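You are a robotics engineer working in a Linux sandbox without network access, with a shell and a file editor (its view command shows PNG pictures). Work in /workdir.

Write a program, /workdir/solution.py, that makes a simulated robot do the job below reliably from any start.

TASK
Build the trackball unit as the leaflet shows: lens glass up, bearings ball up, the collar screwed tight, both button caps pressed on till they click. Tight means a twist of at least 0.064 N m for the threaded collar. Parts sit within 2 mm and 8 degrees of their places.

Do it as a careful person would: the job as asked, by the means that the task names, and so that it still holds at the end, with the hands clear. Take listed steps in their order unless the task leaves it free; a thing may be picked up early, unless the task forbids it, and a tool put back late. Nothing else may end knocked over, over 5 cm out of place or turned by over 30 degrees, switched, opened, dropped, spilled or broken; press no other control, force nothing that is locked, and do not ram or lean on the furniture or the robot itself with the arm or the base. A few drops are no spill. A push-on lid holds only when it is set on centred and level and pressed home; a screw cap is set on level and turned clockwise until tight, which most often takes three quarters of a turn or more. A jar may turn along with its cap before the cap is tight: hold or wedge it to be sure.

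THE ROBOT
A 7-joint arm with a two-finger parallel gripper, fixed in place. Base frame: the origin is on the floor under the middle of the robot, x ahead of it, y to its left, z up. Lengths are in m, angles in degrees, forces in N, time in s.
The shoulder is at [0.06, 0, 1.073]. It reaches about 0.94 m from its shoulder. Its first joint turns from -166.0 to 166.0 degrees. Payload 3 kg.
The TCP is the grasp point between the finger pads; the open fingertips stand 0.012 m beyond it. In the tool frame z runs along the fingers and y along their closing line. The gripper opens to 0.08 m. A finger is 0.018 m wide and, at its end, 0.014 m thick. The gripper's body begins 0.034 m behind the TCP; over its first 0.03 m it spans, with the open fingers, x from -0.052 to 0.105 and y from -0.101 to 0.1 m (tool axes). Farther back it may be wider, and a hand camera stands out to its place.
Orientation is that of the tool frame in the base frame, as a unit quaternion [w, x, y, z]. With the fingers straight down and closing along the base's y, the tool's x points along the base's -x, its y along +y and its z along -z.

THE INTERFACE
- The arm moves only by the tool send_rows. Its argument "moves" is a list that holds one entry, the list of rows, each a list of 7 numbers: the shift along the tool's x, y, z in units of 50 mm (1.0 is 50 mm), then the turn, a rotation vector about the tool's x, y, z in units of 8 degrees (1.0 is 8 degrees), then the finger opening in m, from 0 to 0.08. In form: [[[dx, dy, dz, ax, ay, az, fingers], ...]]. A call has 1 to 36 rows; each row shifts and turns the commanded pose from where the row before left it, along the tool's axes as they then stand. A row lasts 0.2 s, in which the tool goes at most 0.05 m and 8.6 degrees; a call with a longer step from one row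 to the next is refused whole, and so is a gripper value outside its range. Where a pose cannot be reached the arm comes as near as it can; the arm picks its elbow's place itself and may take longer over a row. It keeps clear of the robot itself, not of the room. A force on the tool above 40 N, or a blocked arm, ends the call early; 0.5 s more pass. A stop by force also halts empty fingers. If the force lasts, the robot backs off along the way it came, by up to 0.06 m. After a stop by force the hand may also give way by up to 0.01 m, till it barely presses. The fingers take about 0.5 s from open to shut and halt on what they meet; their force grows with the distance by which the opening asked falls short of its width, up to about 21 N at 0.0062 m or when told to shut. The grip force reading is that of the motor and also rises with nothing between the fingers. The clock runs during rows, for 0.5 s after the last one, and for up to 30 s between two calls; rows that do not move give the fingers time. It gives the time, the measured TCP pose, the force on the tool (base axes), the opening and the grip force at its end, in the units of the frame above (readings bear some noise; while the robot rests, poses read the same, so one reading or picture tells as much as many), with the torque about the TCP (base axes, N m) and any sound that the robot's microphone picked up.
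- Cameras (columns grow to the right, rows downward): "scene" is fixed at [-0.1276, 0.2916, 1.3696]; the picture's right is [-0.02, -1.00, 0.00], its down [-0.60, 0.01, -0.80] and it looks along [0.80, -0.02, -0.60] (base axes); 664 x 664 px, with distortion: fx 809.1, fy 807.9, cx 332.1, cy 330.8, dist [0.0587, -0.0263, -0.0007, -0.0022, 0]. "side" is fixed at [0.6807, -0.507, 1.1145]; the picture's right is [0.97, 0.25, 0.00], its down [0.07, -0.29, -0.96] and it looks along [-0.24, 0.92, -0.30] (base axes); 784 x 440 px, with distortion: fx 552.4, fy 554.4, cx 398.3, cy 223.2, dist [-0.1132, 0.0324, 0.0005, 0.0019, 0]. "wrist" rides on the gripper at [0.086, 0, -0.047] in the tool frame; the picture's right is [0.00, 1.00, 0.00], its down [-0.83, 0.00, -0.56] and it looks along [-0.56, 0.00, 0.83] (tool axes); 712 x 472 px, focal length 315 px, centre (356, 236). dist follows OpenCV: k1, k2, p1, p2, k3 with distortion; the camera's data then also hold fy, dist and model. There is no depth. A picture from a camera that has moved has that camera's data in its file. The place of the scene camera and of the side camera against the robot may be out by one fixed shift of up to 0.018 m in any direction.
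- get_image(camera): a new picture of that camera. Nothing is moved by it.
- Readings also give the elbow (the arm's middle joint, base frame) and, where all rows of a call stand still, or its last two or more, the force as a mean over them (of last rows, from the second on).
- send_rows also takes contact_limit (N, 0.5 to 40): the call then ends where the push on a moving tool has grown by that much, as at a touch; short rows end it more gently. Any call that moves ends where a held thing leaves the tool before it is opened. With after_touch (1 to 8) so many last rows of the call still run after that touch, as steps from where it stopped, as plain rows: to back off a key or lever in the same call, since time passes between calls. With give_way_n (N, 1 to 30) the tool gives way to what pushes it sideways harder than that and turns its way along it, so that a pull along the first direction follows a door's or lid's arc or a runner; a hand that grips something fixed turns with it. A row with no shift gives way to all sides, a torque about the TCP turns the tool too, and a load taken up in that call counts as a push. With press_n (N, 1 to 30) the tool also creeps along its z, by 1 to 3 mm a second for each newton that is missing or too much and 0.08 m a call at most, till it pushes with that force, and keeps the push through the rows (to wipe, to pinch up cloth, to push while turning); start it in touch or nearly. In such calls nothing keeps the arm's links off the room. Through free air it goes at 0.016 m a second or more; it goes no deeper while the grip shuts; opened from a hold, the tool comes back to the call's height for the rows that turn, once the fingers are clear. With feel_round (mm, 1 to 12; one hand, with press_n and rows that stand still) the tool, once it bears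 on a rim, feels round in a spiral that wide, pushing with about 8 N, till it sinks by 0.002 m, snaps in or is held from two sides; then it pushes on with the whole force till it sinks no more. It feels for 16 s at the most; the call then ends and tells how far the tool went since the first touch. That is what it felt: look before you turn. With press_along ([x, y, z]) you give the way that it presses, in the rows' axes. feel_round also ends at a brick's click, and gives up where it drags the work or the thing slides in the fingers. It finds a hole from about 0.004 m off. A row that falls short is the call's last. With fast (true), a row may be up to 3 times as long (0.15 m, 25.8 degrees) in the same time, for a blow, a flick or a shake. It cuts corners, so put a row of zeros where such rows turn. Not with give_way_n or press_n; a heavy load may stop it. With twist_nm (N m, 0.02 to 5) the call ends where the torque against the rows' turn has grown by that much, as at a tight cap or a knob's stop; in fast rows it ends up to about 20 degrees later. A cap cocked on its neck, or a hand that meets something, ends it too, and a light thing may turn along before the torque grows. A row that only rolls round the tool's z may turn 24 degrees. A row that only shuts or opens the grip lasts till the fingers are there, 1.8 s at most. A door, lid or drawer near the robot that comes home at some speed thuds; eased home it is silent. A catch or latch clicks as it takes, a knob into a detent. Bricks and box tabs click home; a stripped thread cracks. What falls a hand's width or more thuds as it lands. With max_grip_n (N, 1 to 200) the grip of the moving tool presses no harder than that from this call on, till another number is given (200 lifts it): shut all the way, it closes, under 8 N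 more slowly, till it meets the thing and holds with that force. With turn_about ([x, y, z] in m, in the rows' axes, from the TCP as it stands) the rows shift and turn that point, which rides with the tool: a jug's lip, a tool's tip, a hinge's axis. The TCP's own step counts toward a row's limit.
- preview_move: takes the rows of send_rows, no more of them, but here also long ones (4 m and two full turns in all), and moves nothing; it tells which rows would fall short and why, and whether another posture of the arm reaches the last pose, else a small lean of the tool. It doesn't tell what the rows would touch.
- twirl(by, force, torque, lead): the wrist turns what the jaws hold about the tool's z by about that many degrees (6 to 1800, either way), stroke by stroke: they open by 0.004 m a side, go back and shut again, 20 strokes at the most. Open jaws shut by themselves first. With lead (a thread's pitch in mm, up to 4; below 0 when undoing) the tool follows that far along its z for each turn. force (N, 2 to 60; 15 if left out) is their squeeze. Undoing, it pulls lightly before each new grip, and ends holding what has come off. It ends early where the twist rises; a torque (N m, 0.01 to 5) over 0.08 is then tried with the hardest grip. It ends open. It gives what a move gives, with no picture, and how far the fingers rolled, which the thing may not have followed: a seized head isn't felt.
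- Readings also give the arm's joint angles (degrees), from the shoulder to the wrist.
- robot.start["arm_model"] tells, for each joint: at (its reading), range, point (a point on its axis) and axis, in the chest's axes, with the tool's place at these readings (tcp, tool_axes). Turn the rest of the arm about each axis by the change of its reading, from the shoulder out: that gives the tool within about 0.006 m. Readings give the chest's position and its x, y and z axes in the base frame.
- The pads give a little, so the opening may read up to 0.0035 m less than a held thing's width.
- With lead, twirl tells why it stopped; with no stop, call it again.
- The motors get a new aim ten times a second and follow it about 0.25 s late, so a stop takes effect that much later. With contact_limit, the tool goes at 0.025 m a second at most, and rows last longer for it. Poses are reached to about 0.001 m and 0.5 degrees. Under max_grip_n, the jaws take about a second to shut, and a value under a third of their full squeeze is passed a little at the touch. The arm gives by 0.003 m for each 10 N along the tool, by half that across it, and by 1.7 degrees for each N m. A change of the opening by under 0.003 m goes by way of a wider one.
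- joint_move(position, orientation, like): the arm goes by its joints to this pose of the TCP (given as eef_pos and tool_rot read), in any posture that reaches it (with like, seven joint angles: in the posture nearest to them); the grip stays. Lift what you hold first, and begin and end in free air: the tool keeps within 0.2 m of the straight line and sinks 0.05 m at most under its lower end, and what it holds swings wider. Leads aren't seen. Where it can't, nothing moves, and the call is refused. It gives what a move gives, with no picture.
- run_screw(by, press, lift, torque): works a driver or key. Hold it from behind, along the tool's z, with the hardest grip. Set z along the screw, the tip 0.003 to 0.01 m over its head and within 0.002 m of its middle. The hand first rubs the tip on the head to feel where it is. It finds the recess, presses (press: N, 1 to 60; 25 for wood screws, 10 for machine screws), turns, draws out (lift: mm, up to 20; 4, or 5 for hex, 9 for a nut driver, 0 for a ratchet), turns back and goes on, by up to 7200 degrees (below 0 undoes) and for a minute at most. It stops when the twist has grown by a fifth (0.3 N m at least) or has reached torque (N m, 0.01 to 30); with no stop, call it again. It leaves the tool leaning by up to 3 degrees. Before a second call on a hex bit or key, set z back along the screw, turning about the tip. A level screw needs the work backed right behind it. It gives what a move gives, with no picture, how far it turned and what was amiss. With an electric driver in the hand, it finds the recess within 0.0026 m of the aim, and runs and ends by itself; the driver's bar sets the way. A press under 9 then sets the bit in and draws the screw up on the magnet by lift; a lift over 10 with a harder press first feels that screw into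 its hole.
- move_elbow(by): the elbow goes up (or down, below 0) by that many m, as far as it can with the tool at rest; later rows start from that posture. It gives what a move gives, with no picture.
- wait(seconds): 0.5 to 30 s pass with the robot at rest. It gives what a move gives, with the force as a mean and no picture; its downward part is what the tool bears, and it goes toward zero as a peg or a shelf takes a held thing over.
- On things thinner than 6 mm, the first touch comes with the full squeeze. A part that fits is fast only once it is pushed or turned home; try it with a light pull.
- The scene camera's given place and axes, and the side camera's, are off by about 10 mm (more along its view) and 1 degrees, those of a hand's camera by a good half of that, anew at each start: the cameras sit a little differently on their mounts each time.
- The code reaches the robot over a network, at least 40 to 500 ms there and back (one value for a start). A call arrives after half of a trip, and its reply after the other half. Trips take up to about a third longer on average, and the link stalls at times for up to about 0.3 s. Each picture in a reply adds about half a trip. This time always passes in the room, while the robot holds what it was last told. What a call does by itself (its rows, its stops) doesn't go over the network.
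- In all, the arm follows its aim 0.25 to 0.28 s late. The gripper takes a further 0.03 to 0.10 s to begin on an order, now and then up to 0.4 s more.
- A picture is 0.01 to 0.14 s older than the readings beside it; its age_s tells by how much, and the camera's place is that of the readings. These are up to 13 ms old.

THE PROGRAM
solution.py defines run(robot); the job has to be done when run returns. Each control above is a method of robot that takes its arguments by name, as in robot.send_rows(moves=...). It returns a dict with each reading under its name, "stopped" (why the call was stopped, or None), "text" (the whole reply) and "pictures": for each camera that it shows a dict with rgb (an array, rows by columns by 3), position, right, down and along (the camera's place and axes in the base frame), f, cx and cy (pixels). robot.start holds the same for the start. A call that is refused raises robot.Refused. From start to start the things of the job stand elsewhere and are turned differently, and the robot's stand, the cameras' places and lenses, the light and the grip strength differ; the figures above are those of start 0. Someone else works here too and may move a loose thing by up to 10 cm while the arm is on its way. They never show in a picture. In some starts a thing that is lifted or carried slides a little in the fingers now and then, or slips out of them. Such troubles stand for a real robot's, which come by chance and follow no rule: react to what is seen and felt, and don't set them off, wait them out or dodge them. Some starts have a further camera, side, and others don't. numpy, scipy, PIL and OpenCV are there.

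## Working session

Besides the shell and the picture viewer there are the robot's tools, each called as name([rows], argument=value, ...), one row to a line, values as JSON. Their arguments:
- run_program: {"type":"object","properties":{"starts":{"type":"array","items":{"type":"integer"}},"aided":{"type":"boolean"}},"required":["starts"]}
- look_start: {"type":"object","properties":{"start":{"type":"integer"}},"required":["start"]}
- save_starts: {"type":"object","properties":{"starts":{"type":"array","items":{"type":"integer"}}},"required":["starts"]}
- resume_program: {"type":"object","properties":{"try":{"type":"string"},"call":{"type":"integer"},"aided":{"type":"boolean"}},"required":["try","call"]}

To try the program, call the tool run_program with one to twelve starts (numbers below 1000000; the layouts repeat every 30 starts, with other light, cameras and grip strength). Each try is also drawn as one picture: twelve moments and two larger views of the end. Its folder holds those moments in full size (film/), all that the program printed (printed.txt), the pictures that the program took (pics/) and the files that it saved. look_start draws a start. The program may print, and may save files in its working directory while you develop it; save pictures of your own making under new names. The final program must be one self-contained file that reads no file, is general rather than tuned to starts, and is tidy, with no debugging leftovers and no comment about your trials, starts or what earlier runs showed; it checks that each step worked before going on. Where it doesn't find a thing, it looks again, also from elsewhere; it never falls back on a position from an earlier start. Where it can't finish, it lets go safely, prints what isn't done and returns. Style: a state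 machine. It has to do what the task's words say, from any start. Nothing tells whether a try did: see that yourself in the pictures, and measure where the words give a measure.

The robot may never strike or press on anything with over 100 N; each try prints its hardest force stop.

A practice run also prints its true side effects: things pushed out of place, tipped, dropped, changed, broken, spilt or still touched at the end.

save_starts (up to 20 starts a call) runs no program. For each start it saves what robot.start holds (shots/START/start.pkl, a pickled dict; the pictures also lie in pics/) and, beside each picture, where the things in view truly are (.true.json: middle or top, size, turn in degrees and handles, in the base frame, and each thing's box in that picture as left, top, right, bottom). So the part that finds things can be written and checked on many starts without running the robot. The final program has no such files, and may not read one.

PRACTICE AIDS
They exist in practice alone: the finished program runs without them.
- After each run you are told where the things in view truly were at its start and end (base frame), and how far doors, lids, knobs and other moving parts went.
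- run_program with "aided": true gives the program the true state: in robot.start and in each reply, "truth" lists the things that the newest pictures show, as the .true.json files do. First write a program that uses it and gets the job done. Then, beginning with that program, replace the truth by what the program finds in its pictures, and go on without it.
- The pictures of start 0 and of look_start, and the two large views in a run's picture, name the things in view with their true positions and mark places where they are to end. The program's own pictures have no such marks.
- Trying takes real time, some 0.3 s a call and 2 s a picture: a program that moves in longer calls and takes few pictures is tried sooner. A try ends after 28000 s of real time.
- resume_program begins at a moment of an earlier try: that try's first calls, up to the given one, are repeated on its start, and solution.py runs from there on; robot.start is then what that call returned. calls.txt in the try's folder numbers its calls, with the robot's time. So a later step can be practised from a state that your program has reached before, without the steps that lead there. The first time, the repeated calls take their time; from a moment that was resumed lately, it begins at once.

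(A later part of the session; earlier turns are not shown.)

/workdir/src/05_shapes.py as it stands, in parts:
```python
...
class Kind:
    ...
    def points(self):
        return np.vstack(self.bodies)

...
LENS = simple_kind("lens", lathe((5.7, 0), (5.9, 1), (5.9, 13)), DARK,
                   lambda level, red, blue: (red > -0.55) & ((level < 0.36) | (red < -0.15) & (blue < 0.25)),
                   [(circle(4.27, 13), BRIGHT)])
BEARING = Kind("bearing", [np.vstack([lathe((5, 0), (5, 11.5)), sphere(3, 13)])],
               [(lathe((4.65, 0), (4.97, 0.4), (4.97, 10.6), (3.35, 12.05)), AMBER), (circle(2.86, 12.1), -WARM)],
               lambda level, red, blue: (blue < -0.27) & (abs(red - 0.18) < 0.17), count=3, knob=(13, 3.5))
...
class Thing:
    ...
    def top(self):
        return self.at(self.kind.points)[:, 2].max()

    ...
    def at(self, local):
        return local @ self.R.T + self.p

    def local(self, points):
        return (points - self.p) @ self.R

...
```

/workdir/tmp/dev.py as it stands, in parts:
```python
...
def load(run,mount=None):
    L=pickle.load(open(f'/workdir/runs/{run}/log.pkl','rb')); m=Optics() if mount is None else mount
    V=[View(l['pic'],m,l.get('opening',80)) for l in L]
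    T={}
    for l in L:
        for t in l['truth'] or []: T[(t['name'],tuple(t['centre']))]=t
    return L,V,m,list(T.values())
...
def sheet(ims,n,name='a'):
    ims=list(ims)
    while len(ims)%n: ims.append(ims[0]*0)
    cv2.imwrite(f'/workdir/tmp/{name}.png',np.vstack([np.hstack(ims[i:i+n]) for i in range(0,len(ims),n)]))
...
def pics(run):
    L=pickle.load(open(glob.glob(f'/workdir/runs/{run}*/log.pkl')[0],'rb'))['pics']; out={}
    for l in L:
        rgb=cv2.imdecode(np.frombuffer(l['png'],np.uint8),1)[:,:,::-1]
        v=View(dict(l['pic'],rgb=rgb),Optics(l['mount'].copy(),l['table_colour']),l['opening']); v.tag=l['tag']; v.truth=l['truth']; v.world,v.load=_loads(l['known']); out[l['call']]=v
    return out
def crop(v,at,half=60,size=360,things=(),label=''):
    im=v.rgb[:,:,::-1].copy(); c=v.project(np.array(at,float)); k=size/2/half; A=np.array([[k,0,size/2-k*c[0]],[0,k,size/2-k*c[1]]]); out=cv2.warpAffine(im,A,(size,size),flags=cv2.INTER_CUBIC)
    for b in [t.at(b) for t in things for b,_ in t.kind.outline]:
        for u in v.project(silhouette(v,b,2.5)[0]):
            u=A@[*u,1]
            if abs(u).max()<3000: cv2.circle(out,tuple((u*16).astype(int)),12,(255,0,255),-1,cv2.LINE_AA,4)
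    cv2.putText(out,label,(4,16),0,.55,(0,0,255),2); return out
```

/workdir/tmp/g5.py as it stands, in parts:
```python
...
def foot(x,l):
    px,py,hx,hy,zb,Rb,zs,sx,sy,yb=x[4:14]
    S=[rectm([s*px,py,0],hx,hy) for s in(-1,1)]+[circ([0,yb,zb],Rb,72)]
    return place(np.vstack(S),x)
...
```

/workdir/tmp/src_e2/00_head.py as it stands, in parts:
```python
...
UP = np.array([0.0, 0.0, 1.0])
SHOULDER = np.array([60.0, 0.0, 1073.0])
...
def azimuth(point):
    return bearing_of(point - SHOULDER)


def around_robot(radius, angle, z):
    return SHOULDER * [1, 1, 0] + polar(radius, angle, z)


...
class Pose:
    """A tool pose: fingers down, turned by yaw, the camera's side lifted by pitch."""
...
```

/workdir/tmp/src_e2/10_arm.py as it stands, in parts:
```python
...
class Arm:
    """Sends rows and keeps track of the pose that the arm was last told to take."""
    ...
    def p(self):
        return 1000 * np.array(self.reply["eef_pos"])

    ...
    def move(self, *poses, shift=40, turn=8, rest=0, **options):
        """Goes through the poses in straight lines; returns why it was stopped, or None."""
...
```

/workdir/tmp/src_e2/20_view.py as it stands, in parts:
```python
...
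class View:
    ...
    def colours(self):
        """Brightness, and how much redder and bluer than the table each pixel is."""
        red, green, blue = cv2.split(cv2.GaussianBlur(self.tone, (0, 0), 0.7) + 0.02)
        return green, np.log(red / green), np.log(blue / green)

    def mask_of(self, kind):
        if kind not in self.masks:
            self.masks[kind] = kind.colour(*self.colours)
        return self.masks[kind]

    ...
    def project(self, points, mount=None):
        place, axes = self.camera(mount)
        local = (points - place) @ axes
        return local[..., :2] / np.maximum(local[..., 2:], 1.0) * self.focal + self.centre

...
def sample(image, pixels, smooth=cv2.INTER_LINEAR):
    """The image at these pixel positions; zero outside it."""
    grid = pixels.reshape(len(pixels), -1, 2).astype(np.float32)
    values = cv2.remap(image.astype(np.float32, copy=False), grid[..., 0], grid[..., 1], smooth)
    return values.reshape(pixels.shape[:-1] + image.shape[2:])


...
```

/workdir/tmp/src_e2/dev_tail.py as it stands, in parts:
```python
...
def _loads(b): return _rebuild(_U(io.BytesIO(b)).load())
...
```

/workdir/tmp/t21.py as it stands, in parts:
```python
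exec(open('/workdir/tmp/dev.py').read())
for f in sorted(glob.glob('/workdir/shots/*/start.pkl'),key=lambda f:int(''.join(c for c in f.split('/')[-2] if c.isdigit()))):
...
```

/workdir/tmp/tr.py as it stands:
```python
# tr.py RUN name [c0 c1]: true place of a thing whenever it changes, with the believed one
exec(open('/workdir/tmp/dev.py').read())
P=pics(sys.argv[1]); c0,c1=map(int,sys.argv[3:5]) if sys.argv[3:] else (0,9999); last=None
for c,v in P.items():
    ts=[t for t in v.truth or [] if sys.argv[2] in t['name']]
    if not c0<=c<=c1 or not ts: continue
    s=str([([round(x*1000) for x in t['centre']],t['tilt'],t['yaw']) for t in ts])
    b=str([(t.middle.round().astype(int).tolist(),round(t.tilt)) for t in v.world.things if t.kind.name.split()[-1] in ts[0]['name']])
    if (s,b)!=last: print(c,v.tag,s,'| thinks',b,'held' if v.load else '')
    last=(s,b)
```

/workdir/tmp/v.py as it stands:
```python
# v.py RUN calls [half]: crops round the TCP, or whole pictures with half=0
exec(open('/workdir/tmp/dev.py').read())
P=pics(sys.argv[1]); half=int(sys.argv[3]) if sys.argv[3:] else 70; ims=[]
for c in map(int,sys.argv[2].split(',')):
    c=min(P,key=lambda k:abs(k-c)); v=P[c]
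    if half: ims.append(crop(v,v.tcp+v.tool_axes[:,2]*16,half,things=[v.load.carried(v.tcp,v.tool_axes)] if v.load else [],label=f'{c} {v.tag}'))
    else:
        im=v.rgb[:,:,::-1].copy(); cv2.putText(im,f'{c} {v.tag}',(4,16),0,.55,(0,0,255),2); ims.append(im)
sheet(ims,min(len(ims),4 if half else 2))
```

View /workdir/tmp/a.png

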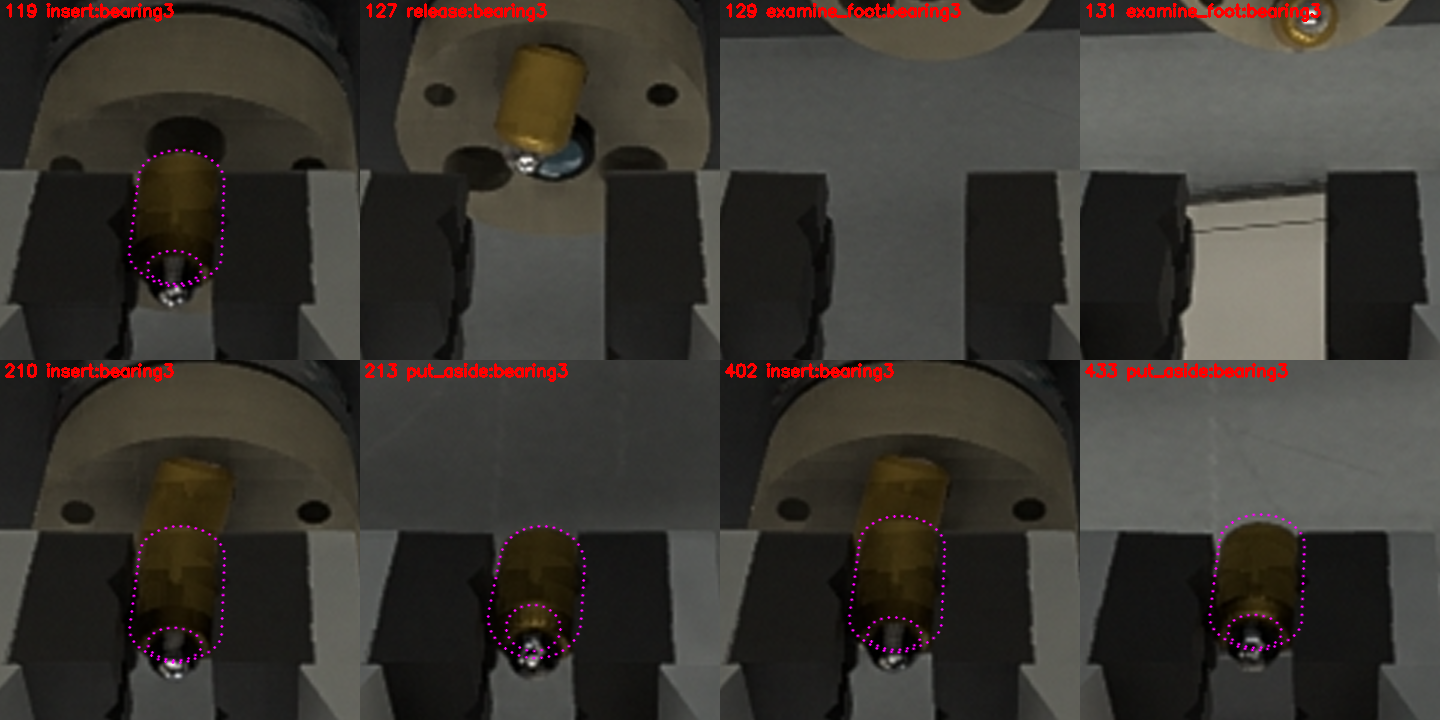

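```bash
cd /workdir && f(){ grep -v -E "   down|refit|place_foot|recover.*>>" runs/$1/dev.log | awk -v a=$2 -v b=$3 '$1>=a && $1<=b' | sed 's/np.float64//g; s/; the commanded.*//; s/ real=.*//' | cut -c1-130; }; f 023_start85 504 700; python3 tmp/tr.py 023_start85 bearing 510 660 | sed 's/(\[559, 38., 77.\], 0, -50.0), //; s/(\[314, 632, 748\], 0[^)]*), //g' | cut -c1-190; grep -n TROUBLE runs/023_start78/dev.log runs/023_start83/dev.log | cut -c1-120
```

```text
504 find_part:bearing3 target [((0.9591520761896262), (0.0))]
504 pick:bearing3 >> t=1234.6
512 pick:bearing3  take [-2.26, 0.01, 17.65] [-0.11, -0.04] 36.79 s 0.89 w 9.20
512 insert:bearing3 >> t=1254.5
514 insert:bearing3 TROUBLE stopped in row 4: the force on the tool changed by as much as was asked
515 put_aside:bearing3 >> t=1261.2
516 put_aside:bearing3 TROUBLE stopped in row 25: the held thing left the tool
518 examine_foot:bearing3 >> t=1269.2
524 examine_foot:bearing3 foot [-0.03, -0.04, 0.0] -0.00 0.89
524 find_part:bearing3 >> t=1282.1
529 find_part:bearing3 target [((0.8878372123788716), (0.0))]
529 pick:bearing3 >> t=1289.9
536 pick:bearing3 TROUBLE the fingers did not get the bearing
537 examine_foot:bearing3 >> t=1301.5
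543 examine_foot:bearing3 foot [0.25, 0.06, 0.0] -0.01 0.81
543 examine_foot:bearing3 seen [-0.12, -0.02, 3.12] 0.09 -0.02 0.16
543 search:bearing3 >> t=1317.1
559 find_part:bearing3 >> t=1340.6
563 find_part:bearing3 target [((0.8711216150604194), (90.0))]
563 find_part:bearing3 >> t=1345.2
569 find_part:bearing3 target [((0.6628187901068834), (90.0))]
569 pick:bearing3 >> t=1357.2
569 pick:bearing3 TROUBLE the bearing cannot be gripped where it is
570 examine_foot:bearing3 >> t=1360.5
576 examine_foot:bearing3 foot [-0.14, -0.1, 0.0] 0.02 0.85
576 find_part:bearing3 >> t=1372.5
582 find_part:bearing3 target [((0.7927934880141259), (106.56449590772309))]
582 pick:bearing3 >> t=1391.4
582 pick:bearing3 TROUBLE the bearing cannot be gripped where it is
583 examine_foot:bearing3 >> t=1394.8
589 examine_foot:bearing3 foot [-0.01, 0.05, 0.0] -0.00 0.87
589 find_part:bearing3 >> t=1408.4
593 find_part:bearing3 target [((0.7403789211605056), (0.0))]
593 pick:bearing3 >> t=1414.4
599 pick:bearing3 TROUBLE the fingers met something
600 examine_foot:bearing3 >> t=1428.2
606 examine_foot:bearing3 foot [0.1, -0.08, 0.0] -0.00 0.93
606 examine_foot:bearing3 seen [0.01, -0.06, 4.85] 0.14 -0.01 0.32
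606 search:bearing3 >> t=1444.3
622 find_part:bearing3 >> t=1468.3
626 find_part:bearing3 target [((0.878181092113359), (0.0))]
626 pick:bearing3 >> t=1472.9
634 pick:bearing3 TROUBLE the fingers did not get the bearing
635 examine_foot:bearing3 >> t=1496.0
641 examine_foot:bearing3 foot [-0.05, 0.23, 0.0] 0.01 0.89
641 find_part:bearing3 >> t=1510.5
647 find_part:bearing3 target [((0.6981365691490492), (90.0))]
647 pick:bearing3 >> t=1527.4
654 pick:bearing3  take [-5.04, 0.1, 12.61] [53.2, -0.73] -0.35 s 0.71 w 8.80
655 pick:bearing3 TROUBLE stopped in row 10: the held thing left the tool
655 give_up:bearing3 >> t=1547.6
657 give_up:bearing3 END
520 examine_foot:bearing3 [([507, 313, 745], 90, -177.0), ([566, 390, 784], 47, 160.0), ([314, 632, 748], 0, -45.0)] | thinks [([723, -305, 745], 90), ([559, 382, 773], 0)] 
526 find_part:bearing3 [([507, 313, 745], 90, -177.0), ([566, 390, 784], 47, 160.0), ([314, 632, 748], 0, -45.0)] | thinks [([314, 633, 748], 0), ([507, 312, 745], 90), ([723, -305, 745], 90
533 pick:bearing3 [([507, 313, 745], 90, -177.0), ([566, 390, 784], 47, 160.0), ([314, 632, 748], 0, -45.0)] | thinks [([507, 313, 745], 90), ([723, -305, 745], 90), ([559, 382, 773], 0)] 
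539 examine_foot:bearing3 [([507, 313, 745], 90, -177.0), ([566, 390, 784], 47, 160.0), ([314, 632, 748], 0, -45.0)] | thinks [([507, 313, 745], 90), ([723, -305, 745], 90), ([559, 382, 773]
545 search:bearing3 [([507, 313, 745], 90, -177.0), ([566, 390, 784], 47, 160.0), ([314, 632, 748], 0, -45.0)] | thinks [([507, 313, 745], 90), ([723, -305, 745], 90), ([560, 382, 773], 0)] 
561 find_part:bearing3 [([507, 313, 745], 90, -177.0), ([566, 390, 784], 47, 160.0), ([314, 632, 748], 0, -45.0)] | thinks [([505, 313, 745], 90), ([723, -305, 745], 90), ([560, 382, 773], 0
565 find_part:bearing3 [([507, 313, 745], 90, -177.0), ([566, 390, 784], 47, 160.0), ([314, 632, 748], 0, -45.0)] | thinks [([316, 635, 745], 90), ([506, 317, 745], 90), ([723, -305, 745], 9
572 examine_foot:bearing3 [([507, 313, 745], 90, -177.0), ([566, 390, 784], 47, 160.0), ([314, 632, 748], 0, -45.0)] | thinks [([723, -305, 745], 90), ([507, 313, 744], 104), ([560, 382, 773
578 find_part:bearing3 [([507, 313, 745], 90, -177.0), ([566, 390, 784], 47, 160.0), ([314, 632, 748], 0, -45.0)] | thinks [([507, 313, 745], 98), ([313, 633, 744], 180), ([723, -305, 745], 
585 examine_foot:bearing3 [([507, 313, 745], 90, -177.0), ([566, 390, 784], 47, 160.0), ([314, 632, 748], 0, -45.0)] | thinks [([507, 313, 744], 107), ([313, 633, 744], 180), ([723, -305, 74
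591 find_part:bearing3 [([507, 313, 745], 90, -177.0), ([566, 390, 784], 47, 160.0), ([314, 632, 748], 0, -45.0)] | thinks [([507, 313, 745], 99), ([315, 631, 748], 0), ([723, -305, 745], 90
597 pick:bearing3 [([507, 313, 745], 90, -177.0), ([566, 390, 784], 47, 160.0), ([314, 632, 748], 0, -45.0)] | thinks [([314, 633, 748], 0), ([507, 313, 745], 99), ([723, -305, 745], 90), ([
602 examine_foot:bearing3 [([507, 313, 745], 90, -177.0), ([566, 390, 784], 47, 160.0), ([314, 632, 748], 0, -45.0)] | thinks [([507, 313, 745], 99), ([723, -305, 745], 90), ([559, 382, 773]
608 search:bearing3 [([507, 313, 745], 90, -177.0), ([566, 390, 784], 47, 160.0), ([314, 632, 748], 0, -45.0)] | thinks [([507, 313, 745], 88), ([723, -305, 745], 90), ([560, 382, 773], 0)] 
612 search:bearing3 [([507, 313, 745], 90, -177.0), ([566, 390, 784], 47, 160.0), ([314, 632, 748], 0, -45.0)] | thinks [([507, 312, 744], 86), ([723, -305, 745], 90), ([560, 382, 773], 0)] 
616 search:bearing3 [([507, 313, 745], 90, -177.0), ([566, 390, 784], 47, 160.0), ([314, 632, 748], 0, -45.0)] | thinks [([504, 317, 750], 87), ([723, -305, 745], 90), ([560, 382, 773], 0)] 
620 search:bearing3 [([507, 313, 745], 90, -177.0), ([566, 390, 784], 47, 160.0), ([314, 632, 748], 0, -45.0)] | thinks [([505, 317, 750], 91), ([723, -305, 745], 90), ([560, 382, 773], 0)] 
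624 find_part:bearing3 [([507, 313, 745], 90, -177.0), ([566, 390, 784], 47, 160.0), ([314, 632, 748], 0, -45.0)] | thinks [([504, 314, 745], 90), ([723, -305, 745], 90), ([560, 382, 773], 0
630 pick:bearing3 [([507, 313, 745], 90, -177.0), ([566, 390, 784], 47, 160.0), ([314, 632, 748], 0, -45.0)] | thinks [([315, 632, 748], 0), ([506, 313, 745], 90), ([723, -305, 745], 90), ([
637 examine_foot:bearing3 [([507, 313, 745], 90, -177.0), ([566, 390, 784], 47, 160.0), ([314, 632, 748], 0, -45.0)] | thinks [([506, 313, 745], 90), ([723, -305, 745], 90), ([560, 382, 773]
643 find_part:bearing3 [([507, 313, 745], 90, -177.0), ([566, 390, 784], 47, 160.0), ([314, 632, 748], 0, -45.0)] | thinks [([507, 313, 745], 90), ([314, 633, 744], 180), ([723, -305, 745], 
runs/023_start78/dev.log:119:179 insert:bearing4 TROUBLE stopped in row 10: the held thing left the tool; the commanded 
runs/023_start78/dev.log:175:284 pick:bearing5 TROUBLE the bearing cannot be gripped where it is
runs/023_start83/dev.log:121:176 insert:bearing4 TROUBLE the bearing is askew in the fingers
```

```bash
cd /workdir && python3 tmp/v.py 023_start85 526,533,565,597 0; awk '$1>=530 && $1<=537 || $1>=594 && $1<=600' runs/023_start85/calls.log | cut -c1-200
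```

```text
530 pick:bearing3 1 {} 1292.2 [387.3, 503.6, 829.7] [-1.0, 1.2, 0.2] [-0.01, 0.0, 0.03] 0.0081 0.1 []
531 pick:bearing3 8 {} 1293.9 [387.3, 503.6, 829.7] [0.3, 0.6, 0.3] [-0.02, -0.01, -0.01] 0.0223 0.1 ['out of reach, approached as far as the arm can: row 3 (row 3: joint 1, 2 at its end (1 is at the 
532 pick:bearing3 9 {'contact_limit': 6} 1295.7 [389.7, 503.3, 812.3] [-0.4, 1.2, -0.5] [0.03, 0.0, -0.02] 0.0223 0.2 ['out of reach, approached as far as the arm can: row 5 (row 5: joint 1, 2 at its 
534 pick:bearing3 1 {} 1297.3 [390.3, 503.6, 807.2] [0.9, 0.4, 0.7] [0.0, 0.01, -0.01] 0.0223 0.0 []
535 pick:bearing3 20 {'contact_limit': 4} 1299.0 [391.8, 503.5, 800.9] [-0.1, -0.3, 0.6] [0.02, 0.0, -0.01] 0.0223 0.1 ['out of reach, approached as far as the arm can: row 4 (row 4: joint 1, 2 at its
536 pick:bearing3 1 {} 1300.3 [391.8, 503.5, 801.0] [-0.6, 0.8, 0.4] [-0.02, 0.01, 0.01] 0.0 22.8 ['mean force: [-0.12, 0.08, -0.11]']
537 recover:bearing3 1 {} 1301.5 [391.8, 503.5, 801.0] [-0.3, 0.2, 0.7] [-0.01, -0.04, 0.04] 0.0081 0.0 ['mean force: [0.21, -0.18, 0.16]']
594 pick:bearing3 1 {} 1417.0 [503.2, 442.2, 842.0] [-0.9, -0.5, -0.4] [-0.01, -0.03, -0.03] 0.0081 0.0 []
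595 pick:bearing3 18 {} 1418.5 [502.3, 442.8, 842.1] [-0.5, 0.3, 0.7] [-0.03, -0.02, 0.01] 0.0219 0.1 ['out of reach, approached as far as the arm can: row 3 (row 3: joint 1 at its end (1 is at the sh
596 pick:bearing3 9 {'contact_limit': 6} 1421.2 [503.3, 440.9, 809.5] [-0.3, 0.0, 0.1] [0.01, 0.0, 0.0] 0.0219 0.0 ['mean force: [-0.11, -0.33, 0.14]']
598 pick:bearing3 1 {} 1422.9 [503.2, 440.9, 804.8] [-0.2, 0.1, -0.4] [-0.02, 0.0, 0.02] 0.0219 0.1 []
599 pick:bearing3 19 {'contact_limit': 4} 1427.2 [504.0, 437.9, 767.7] [-0.5, 0.0, 1.1] [0.01, -0.01, -0.02] 0.022 0.0 ["stopped in row 17: the force on the tool changed by as much as was asked; the c
600 recover:bearing3 1 {} 1428.2 [504.0, 437.9, 767.7] [-0.8, -0.2, 0.1] [0.01, -0.01, 0.0] 0.0219 0.1 ['mean force: [-0.4, 0.23, 0.4]']
```

View /workdir/tmp/a.png

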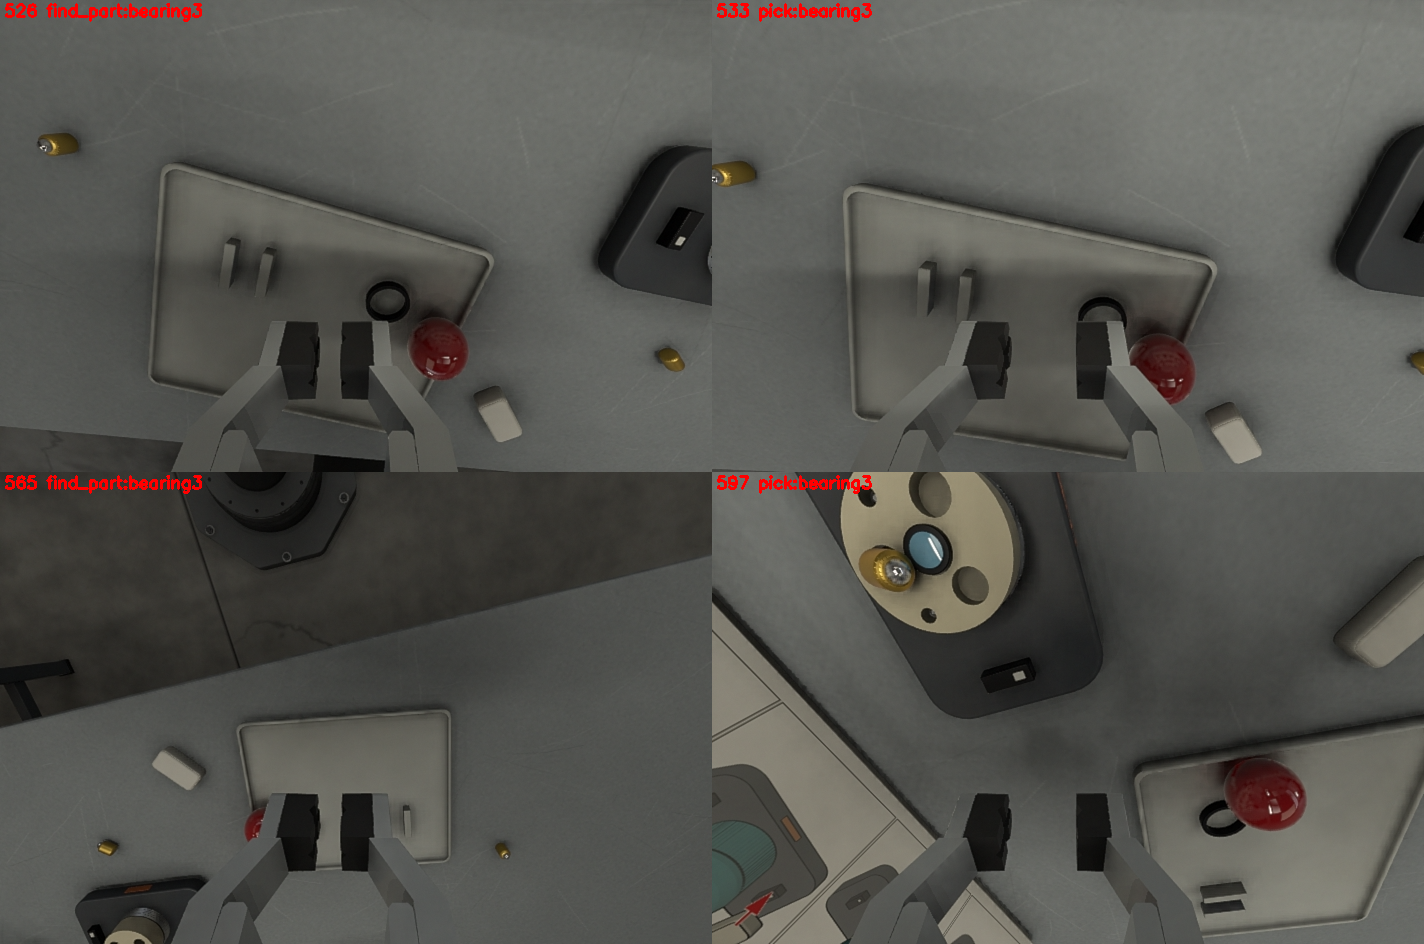

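```bash
cd /workdir && grep -c "out of reach" runs/02[013]*/calls.log | grep -v ":0"; grep -h "out of reach" runs/023_start85/calls.log | head -3 | cut -c1-900; grep -h "out of reach" runs/02[013]*/calls.log | grep -o "row [0-9]*: [^(]*" | sed 's/row [0-9]*: //' | sort | uniq -c; cat runs/02[013]*/calls.log | grep -o "\['.*" | sed -E "s/-?[0-9.]+/N/g" | cut -c1-110 | sort | uniq -c | sort -rn | head -20
```

```text
runs/021_start66/calls.log:2
runs/023_start85/calls.log:46
278 search:bearing3 30 {} 698.7 [280.0, 479.6, 916.5] [0.7, -0.6, -0.4] [0.01, 0.06, 0.0] 0.0155 0.1 ['out of reach, approached as far as the arm can: row 20 (row 20: joint 1, 7 at its end (1 is at the shoulder); short by 0.011 m and 0.0 degrees)']
280 search:bearing3 22 {} 700.8 [274.7, 482.6, 917.1] [0.4, 0.2, 0.2] [0.05, -0.01, 0.03] 0.0155 0.1 ['out of reach, approached as far as the arm can: row 3 (row 3: joint 1, 7 at its end (1 is at the shoulder); short by 0.009 m and 4.0 degrees)']
282 search:bearing3 22 {} 703.2 [274.6, 482.6, 918.2] [-0.4, 0.2, 0.3] [0.04, 0.01, -0.02] 0.0155 0.0 ['out of reach, approached as far as the arm can: row 3 (row 3: joint 1, 7 at its end (1 is at the shoulder); short by 0.019 m and 7.0 degrees)']
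     32 joint 1 at its end 
      5 joint 1, 2 at its end 
     10 joint 1, 7 at its end 
      1 the arm can't take that pose from this posture; short by 0.012 m and 1.0 degrees)"]
   7114 ['mean force: [N, N, N]']
     44 ['mean force: [N, N, N]', 'the tool went since the first touch: [N, N, N]', 'heard: snap', 'stopped in row N: 
     32 ['out of reach, approached as far as the arm can: row N (row N: joint N at its end (N is at the shoulder); sho
     31 ['mean force: [N, N, N]', 'stops so far: N, the hardest at N N']
     23 ['stopped in row N: the torque grew by the amount asked; the commanded pose is now the measured one']
     15 ['out of reach, approached as far as the arm can: row N (row N: joint N, N at its end (N is at the shoulder); 
      9 ['stopped in row N: the held thing left the tool; the commanded pose is now the measured one']
      6 ['mean force: [N, N, N]', 'the tool went since the first touch: [N, N, N]', 'stopped in row N: it sank and bea
      4 ['stops so far: N, the hardest at N N']
      2 ['mean force: [N, N, N]', 'stopped in row N: the held thing left the tool; the commanded pose is now the measu
      2 ['mean force: [N, N, N]', "stopped in row N: the force on the tool changed by as much as was asked; the comman
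      1 ['stops so far: N, the hardest at N N', 'stopped in row N: the held thing left the tool; the commanded pose is
      1 ['stops so far: N, the hardest at N N', "stopped in row N: the force on the tool changed by as much as was ask
      1 ['mean force: [N, N, N]', 'stops so far: N, the hardest at N N', 'stopped in row N: the force on the tool pass
      1 ['mean force: [N, N, N]', 'heard: snap']
      1 ['heard: snap', "stopped in row N: the force on the tool changed by as much as was asked; the commanded pose n
```

```bash
cd /workdir && cat tmp/mkexp.py; python3 - <<'E'
import pickle
s=pickle.load(open('/workdir/shots/77/start.pkl','rb'))
print({k:v for k,v in s.items() if k not in('pictures','text','truth')})
E
awk '$1>=133 && $1<=280' runs/023_start85/calls.log | awk '{print $1,$3,$6,$7,$8}' | tr '\n' ';' | cut -c1-2500
```

```text
# mkexp.py FILE: solution.py = head, shapes, arm + the experiment
import sys
src=''.join(open(f'/workdir/src/{f}').read()+'\n' for f in ('00_head.py','05_shapes.py','10_arm.py'))+open(sys.argv[1]).read()
open('/workdir/solution.py','w').write(src)
{'stopped': None, 'time_s': 0.0, 'eef_pos': [0.3557, 0.4322, 1.0339], 'tool_rot': [0.0, 0.0, 1.0, 0.0], 'wrist_force': [-0.3, -0.1, 0.1], 'wrist_torque': [-0.01, 0.0, 0.0], 'grip_width': 0.0802, 'finger_force': 0.0, 'joint angles': [55.5, -1.7, 0.1, 126.4, 0.0, 55.4, 55.6], 'elbow': [0.1, 0.0611, 1.3917], 'chest position': [0.0, -0.0, 1.0729], 'chest axes': [[1.0, 0.0, 0.0], [0.0, 1.0, 0.0], [0.0, 0.0, 1.0]], 'arm_model': {'at': [55.51, -1.72, 0.13, 126.37, 0.0, 55.35, 55.63], 'range': [[-164.0, 164.0], [-99.0, 99.0], [-164.0, 164.0], [6.0, 174.0], [-164.0, 164.0], [-33.0, 179.0], [-209.0, 119.0]], 'point': [[0.06, 0.0, 0.0], [0.06, 0.0, 0.0], [0.0546, -0.0078, 0.3159], [0.1012, 0.0602,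 0.3183], [0.306, 0.3597, 0.1679], [0.306, 0.3597, 0.1679], [0.3556, 0.4324, 0.0609]], 'axis': [[0.0, 0.0, 1.0], [-0.8242, 0.5663, 0.0], [-0.017, -0.0248, 0.9995], [-0.8255, 0.5645, -0.0001], [0.4644, 0.6791, -0.5685], [-0.8254, 0.5645, 0.0], [0.0, 0.0, -1.0]], 'slides': [False, False, False, False, False, False, False], 'tcp': [0.3557, 0.4324, -0.0391], 'tool_axes': [[-1.0, -0.0001, 0.0], [-0.0001, 1.0, 0.0], [0.0, 0.0, -1.0]]}}
134 9 [569.3, 391.6, 959.0];136 22 [569.7, 390.6, 959.5];138 8 [526.5, 439.5, 917.9];140 21 [525.1, 437.4, 917.8];142 10 [410.2, 329.7, 917.8];144 36 [409.8, 328.4, 919.2];146 13 [657.4, 231.7, 918.2];148 21 [655.7, 233.3, 918.7];150 10 [506.2, 174.6, 917.3];152 22 [508.6, 174.2, 918.7];154 14 [804.8, 289.8, 915.2];156 36 [770.1, 338.7, 909.4];157 3 [770.0, 338.5, 909.2];159 20 [329.1, 581.6, 917.0];161 21 [327.2, 581.6, 918.5];163 10 [262.1, 436.6, 918.9];165 21 [260.4, 436.3, 918.7];167 14 [393.9, 724.9, 917.2];169 36 [380.3, 694.0, 918.7];170 4 [395.6, 726.7, 917.1];172 25 [539.7, -5.6, 918.7];174 21 [540.1, -5.6, 919.4];176 11 [699.2, -6.7, 919.4];178 21 [700.5, -9.5, 918.4];180 26 [83.0, 479.3, 920.9];182 36 [82.6, 478.2, 918.0];184 28 [799.5, 5.0, 910.6];186 24 [860.3, -11.2, 917.8];188 32 [91.5, 640.0, 920.5];190 21 [90.6, 639.3, 918.2];192 10 [97.7, 798.8, 919.4];194 36 [95.1, 761.6, 917.3];195 4 [98.1, 797.9, 918.0];197 24 [533.1, 250.7, 814.8];199 18 [482.2, 328.9, 814.1];201 1 [482.2, 328.9, 814.1];202 22 [470.2, 264.7, 809.7];203 9 492.8 [470.3, 264.6,;205 1 [470.2, 265.0, 772.7];206 7 496.8 [469.9, 265.6,;207 1 [469.9, 265.5, 756.8];208 18 [570.4, 391.9, 815.6];209 5 504.6 [570.9, 392.8,;211 1 [570.9, 392.9, 805.7];212 30 [482.9, 287.5, 812.2];214 12 517.3 [482.2, 287.0,;215 5 519.1 [482.2, 287.5,;216 1 [482.2, 287.5, 758.1];217 6 [482.3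, 287.4, 782.4];218 9 [551.3, 375.9, 851.3];220 18 [565.8, 373.9, 851.3];222 18 [567.3, 388.3, 851.9];224 9 [568.2, 390.3, 958.0];226 36 [570.7, 389.6, 960.2];228 8 [526.6, 438.5, 919.1];230 21 [525.6, 438.9, 918.0];232 10 [411.0, 328.8, 917.4];234 21 [408.7, 329.1, 918.5];236 13 [655.7, 231.6, 918.2];238 36 [655.4, 231.5, 917.4];240 10 [508.1, 173.5, 918.4];242 21 [507.0, 174.2, 918.6];244 14 [811.1, 230.6, 907.9];246 22 [806.1, 289.8, 919.0];248 21 [327.3, 580.4, 916.5];250 36 [328.2, 580.8, 918.3];251 1 [328.2, 580.8, 918.2];253 10 [260.6, 436.7, 918.2];255 22 [261.1, 436.8, 918.7];257 13 [400.6, 666.5, 908.0];259 22 [393.6, 726.1, 918.1];261 25 [538.3, -6.9, 915.9];263 36 [540.8, -6.3, 918.7];265 10 [699.3, -9.1, 918.6];267 22 [701.2, -6.9, 918.4];269 26 [85.6, 481.6, 918.6];271 22 [81.6, 478.9, 917.4];273 29 [858.8, -11.9, 920.7];275 36 [817.8, 34.0, 907.6];276 1 [817.7, 34.0, 907.5];278 30 [280.0, 479.6, 916.5];280 22 [274.7, 482.6, 917.1];
```

```bash
cd /workdir && cat > tmp/x5.py <<'E'
def run(robot):
    arm = Arm(robot); rng = np.random.default_rng(0)
    def show(tag): print(tag, arm.p.round(), 'az', round(azimuth(arm.p)), 'yaw', round(arm.aim.yaw - azimuth(arm.p)), np.round(arm.reply['joint angles']).tolist(), 'elbow z', arm.reply['elbow'][2], [l[:90] for l in arm.reply['text'].split('\n') if 'reach' in l or 'elbow went' in l])
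    def tour(n):
        for k in range(n):
            az = 45 + rng.uniform(-40, 40); r = rng.choice([430, 480, 480, 560])
            arm.move(Pose(around_robot(r, az, 930), az + rng.choice([-105, -60, 0, 60, 120, 195]), rng.choice([0, 20, 35])), rest=1)
            if k % 3 == 2: show(k)
    tour(30)
    arm.move(Pose(around_robot(560, 45, 950), 45, 0), rest=1); show('home')
    try:
        arm.reply = robot.move_elbow(by=0.2); show('elbow'); print(arm.reply['text'][-400:])
    except robot.Refused as e: print('refused', e)
    tour(15)
    arm.move(Pose(around_robot(560, 45, 950), 45, 0), rest=1); show('home')
    try:
        arm.reply = robot.joint_move(position=arm.reply['eef_pos'], orientation=arm.reply['tool_rot'], like=[45, 10, 0, 120, 0, 55, 0]); show('joint'); print(arm.reply['text'][-400:])
    except robot.Refused as e: print('refused', e)
E
python3 tmp/mkexp.py tmp/x5.py
```

```text
(no output)
```

run_program(starts=[85], aided=true)

```text
start 85: the program ran to its end; ended at 239 s after 52 calls; force stops 0; side effects: none; picture: runs/025_start85/film.png
truly, at the start (base frame, m): weighted foot middle [0.559, 0.382, 0.757], turned -50.0 degrees; blue sensor board middle [0.34, 0.529, 0.755], turned -34.0 degrees; bearing carrier middle [0.56, 0.228, 0.747], turned -74.0 degrees; lens barrel middle [0.48, 0.517, 0.747], turned 170.0 degrees; ball bearing unit middle [0.468, 0.263, 0.748], turned -179.0 degrees; ball bearing unit middle [0.484, 0.301, 0.748], turned 161.0 degrees; ball bearing unit middle [0.314, 0.632, 0.748], turned -45.0 degrees; red ball middle [0.397, 0.429, 0.761], turned 111.0 degrees; threaded collar middle [0.689, 0.303, 0.766], turned -62.0 degrees; button cap middle [0.395, 0.339, 0.746], turned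 -9.0 degrees; button cap middle [0.708, 0.101, 0.746], turned -144.0 degrees; small parts tray middle [0.341, 0.48, 0.746], turned -54.0 degrees; leaflet middle [0.655, 0.567, 0.873], turned -45.0 degrees
truly, at the end (base frame, m): weighted foot middle [0.559, 0.382, 0.757], turned -50.0 degrees; blue sensor board middle [0.34, 0.529, 0.755], turned -34.0 degrees; bearing carrier middle [0.56, 0.228, 0.747], turned -74.0 degrees; lens barrel middle [0.48, 0.517, 0.747], turned 170.0 degrees; ball bearing unit middle [0.468, 0.263, 0.748], turned -179.0 degrees; ball bearing unit middle [0.484, 0.301, 0.748], turned 161.0 degrees; ball bearing unit middle [0.314, 0.632, 0.748], turned -45.0 degrees; red ball middle [0.397, 0.429, 0.761], turned 111.0 degrees; threaded collar middle [0.689, 0.303, 0.766], turned -62.0 degrees; button cap middle [0.395, 0.339, 0.746], turned -9.0 degrees; button cap middle [0.708, 0.101, 0.746], turned -144.0 degrees; small parts tray middle [0.341, 0.48, 0.746], turned -54.0 degrees; leaflet middle [0.655, 0.567, 0.873], turned -45.0 degrees
 -70.0] elbow z 1.3692 []
8 [486.  53. 929.] az 7 yaw -105 [18.0, -6.0, -11.0, 150.0, -2.0, 36.0, 106.0] elbow z 1.3968 []
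11 [341. 484. 932.] az 60 yaw 195 [-20.0, 40.0, 76.0, 132.0, -65.0, 33.0, -153.0] elbow z 1.3021 []
14 [476. 238. 930.] az 30 yaw 0 [-12.0, 27.0, 45.0, 112.0, -15.0, 85.0, 13.0] elbow z 1.331 []
17 [466. 254. 930.] az 32 yaw 120 [-23.0, -1.0, 58.0, 145.0, -34.0, 30.0, -89.0] elbow z 1.3906 []
20 [240. 445. 930.] az 68 yaw -60 [1.0, 23.0, 60.0, 126.0, 8.0, 64.0, 50.0] elbow z 1.3471 []
23 [572. 222. 931.] az 23 yaw 120 [-40.0, 30.0, 66.0, 123.0, -36.0, 50.0, -95.0] elbow z 1.3295 []
26 [350. 477. 931.] az 59 yaw -60 [11.0, 31.0, 44.0, 108.0, 8.0, 69.0, 52.0] elbow z 1.3125 []
29 [132. 474. 930.] az 81 yaw -60 [20.0, 11.0, 57.0, 133.0, 9.0, 53.0, 50.0] elbow z 1.3751 []
home [455. 395. 951.] az 45 yaw 0 [2.0, 14.0, 44.0, 124.0, -14.0, 46.0, 10.0] elbow z 1.3632 []
elbow [455. 395. 951.] az 45 yaw 0 [2.0, 14.0, 44.0, 124.0, -14.0, 46.0, 10.0] elbow z 1.3632 ['out of reach, approached as far as the arm can: row 1']
47, 0.3949, 0.9512]
tool_rot: [0.002, -0.381, 0.925, 0.001]
wrist_force: [0.2, 0.3, -0.8]
wrist_torque: [0.0, 0.01, 0.01]
grip_width: 0.0801
finger_force: 0.2
joint angles: [2.1, 14.4, 43.9, 123.9, -13.9, 46.3, 9.9]
elbow: [0.1945, 0.0646, 1.3632]
out of reach, approached as far as the arm can: row 1
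chest position: [-0.0, 0.0, 1.073]
chest axes: [[1.0, 0.0, 0.0], [0.0, 1.0, 0.0], [0.0, 0.0, 1.0]]
2 [258. 437. 931.] az 66 yaw 0 [16.0, 16.0, 52.0, 125.0, -13.0, 66.0, 10.0] elbow z 1.3607 []
5 [600. 135. 932.] az 14 yaw -105 [-17.0, 14.0, 24.0, 127.0, 44.0, 44.0, 64.0] elbow z 1.3592 []
8 [129. 476. 931.] az 82 yaw -105 [22.0, 1.0, 56.0, 142.0, 31.0, 37.0, 77.0] elbow z 1.3866 []
11 [167. 549. 930.] az 79 yaw 195 [8.0, 45.0, 77.0, 121.0, -52.0, 60.0, -160.0] elbow z 1.2844 []
14 [339. 387. 930.] az 54 yaw -105 [-12.0, 4.0, 58.0, 142.0, 50.0, 43.0, 58.0] elbow z 1.3866 []
home [454. 393. 951.] az 45 yaw 0 [-9.0, 18.0, 55.0, 124.0, -20.0, 47.0, 14.0] elbow z 1.3602 []
joint [455. 393. 951.] az 45 yaw 0 [48.0, 10.0, -3.0, 125.0, 1.0, 45.0, -0.0] elbow z 1.3693 []
time_s: 238.4
eef_pos: [0.4546, 0.3927, 0.9507]
tool_rot: [0.003, -0.379, 0.926, 0.001]
wrist_force: [0.2, 0.7, -0.6]
wrist_torque: [0.0, -0.02, -0.01]
grip_width: 0.0801
finger_force: 0.1
joint angles: [47.7, 10.2, -2.8, 124.6, 0.7, 44.9, -0.1]
elbow: [0.1548, 0.1001, 1.3693]
chest position: [-0.0, 0.0, 1.073]
chest axes: [[1.0, 0.0, 0.0], [0.0, 1.0, 0.0], [0.0, 0.0, 1.0]]
```

```bash
cd /workdir && cat > tmp/t22.py <<'E'
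exec(open('/workdir/tmp/dev.py').read())
ims=[]; R=[]
for d in sorted(glob.glob(f'/workdir/runs/02[13]*')):
    L=pickle.load(open(d+'/log.pkl','rb')); top=_loads(L['top']); l=[l for l in L['pics'] if l['tag'].startswith('find_part')][0]; w,_=_loads(l['known'])
    loc=w.leaflet.local(np.array([t.p for t in w.loose])); R.append([*loc.min(0)[:2],*loc.max(0)[:2],*w.leaflet.local(SHOULDER)[:2]])
    g=top.level; im=np.dstack([g*np.exp(top.blue),g,g*np.exp(top.red)]); im=np.clip(im*130,0,255).astype(np.uint8)
    A=np.array([[1.,0,0],[0,1,0]]); o=top.points[0,0]
    def px(q): return ((w.leaflet.at(np.array([*q,0.]))-o)[:2]/3).astype(np.float32)
    M=cv2.getAffineTransform(np.array([px(q) for q in ((-600,200),(600,200),(-600,-600))]),np.float32([[0,0],[360,0],[0,240]]))
    im=cv2.warpAffine(im,M,(360,240)); cv2.putText(im,d[-2:],(4,16),0,.55,(0,0,255),2); ims.append(im)
R=np.array(R); print(R.min(0),R.max(0)); sheet(ims[:20],4)
E
python3 tmp/t22.py
```

```text
[-346.04 -307.07  199.51  -90.34 -124.92 -897.16] [-165.42 -242.5   414.73   67.57  178.23 -697.33]
```

View /workdir/tmp/a.png

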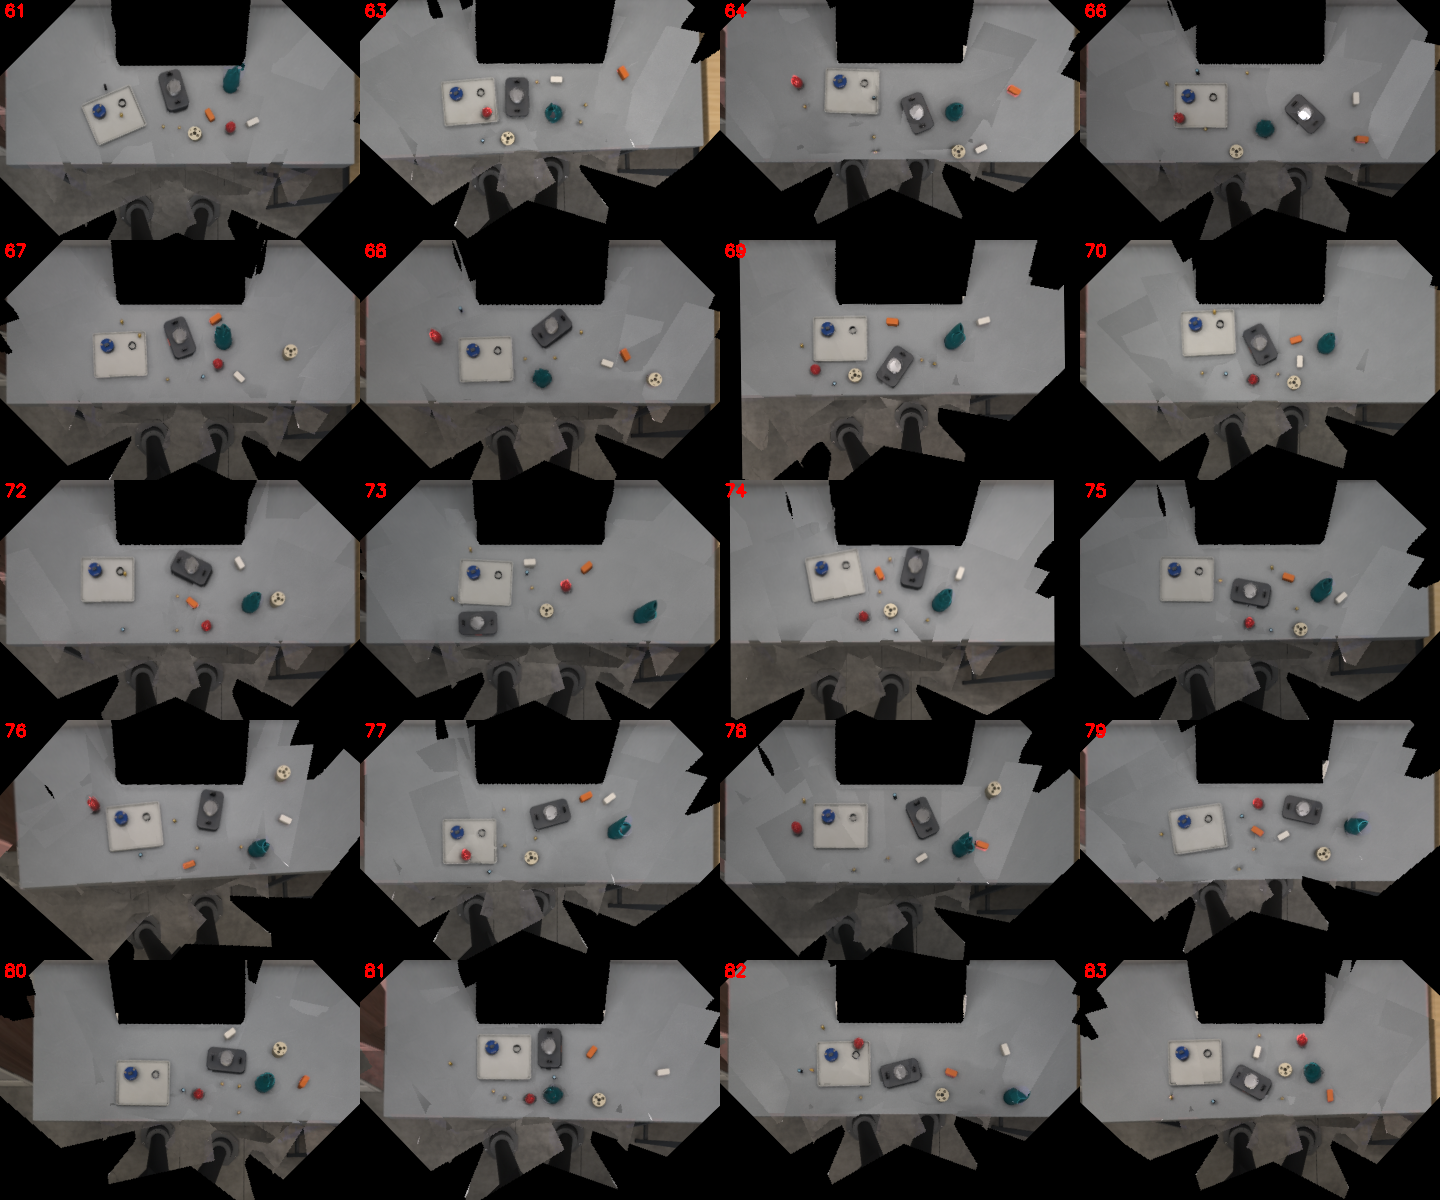

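```bash
cd /workdir && cat > tmp/t23.py <<'E'
exec(open('/workdir/tmp/dev.py').read())
P=pics('023_start85'); ims=[]
for c in (127,129,131,133,219,221):
    v=P[c]; at=v.world.foot.at(UP*40)
    ims.append(crop(v,at,70,240,label=str(c)))
for k in range(3):
  for c in (127,129,131,133,219,221):
    v=P[c]; at=v.world.foot.at(UP*40); keep=v.rgb
    img=[v.mask_of(BEARING)*255.,np.clip(-v.colours[2]*200,0,255),v.mask_of(LENS)*255.][k]
    v.rgb=np.dstack([img]*3).astype(np.uint8); ims.append(crop(v,at,70,240)); v.rgb=keep
sheet(ims,6)
v=P[129]; 
for c in (127,129,131,133):
    v=P[c]; print(c,[np.round([sample(ch,v.project(np.array([q]))) [0] for ch in v.colours],2) for q in ([566.,389,784],v.world.foot.at(np.array([17,-8,39.6])))])
E
python3 tmp/t23.py
```

```text
127 [array([ 0.65,  0.25, -0.84], dtype=float32), array([ 0.32,  0.08, -0.05], dtype=float32)]
129 [array([ 0.69,  0.26, -0.85], dtype=float32), array([ 0.74,  0.08, -0.16], dtype=float32)]
131 [array([ 1.1 ,  0.04, -0.  ], dtype=float32), array([ 0.76,  0.08, -0.17], dtype=float32)]
133 [array([ 0.89,  0.23, -0.75], dtype=float32), array([ 0.97,  0.08, -0.16], dtype=float32)]
```

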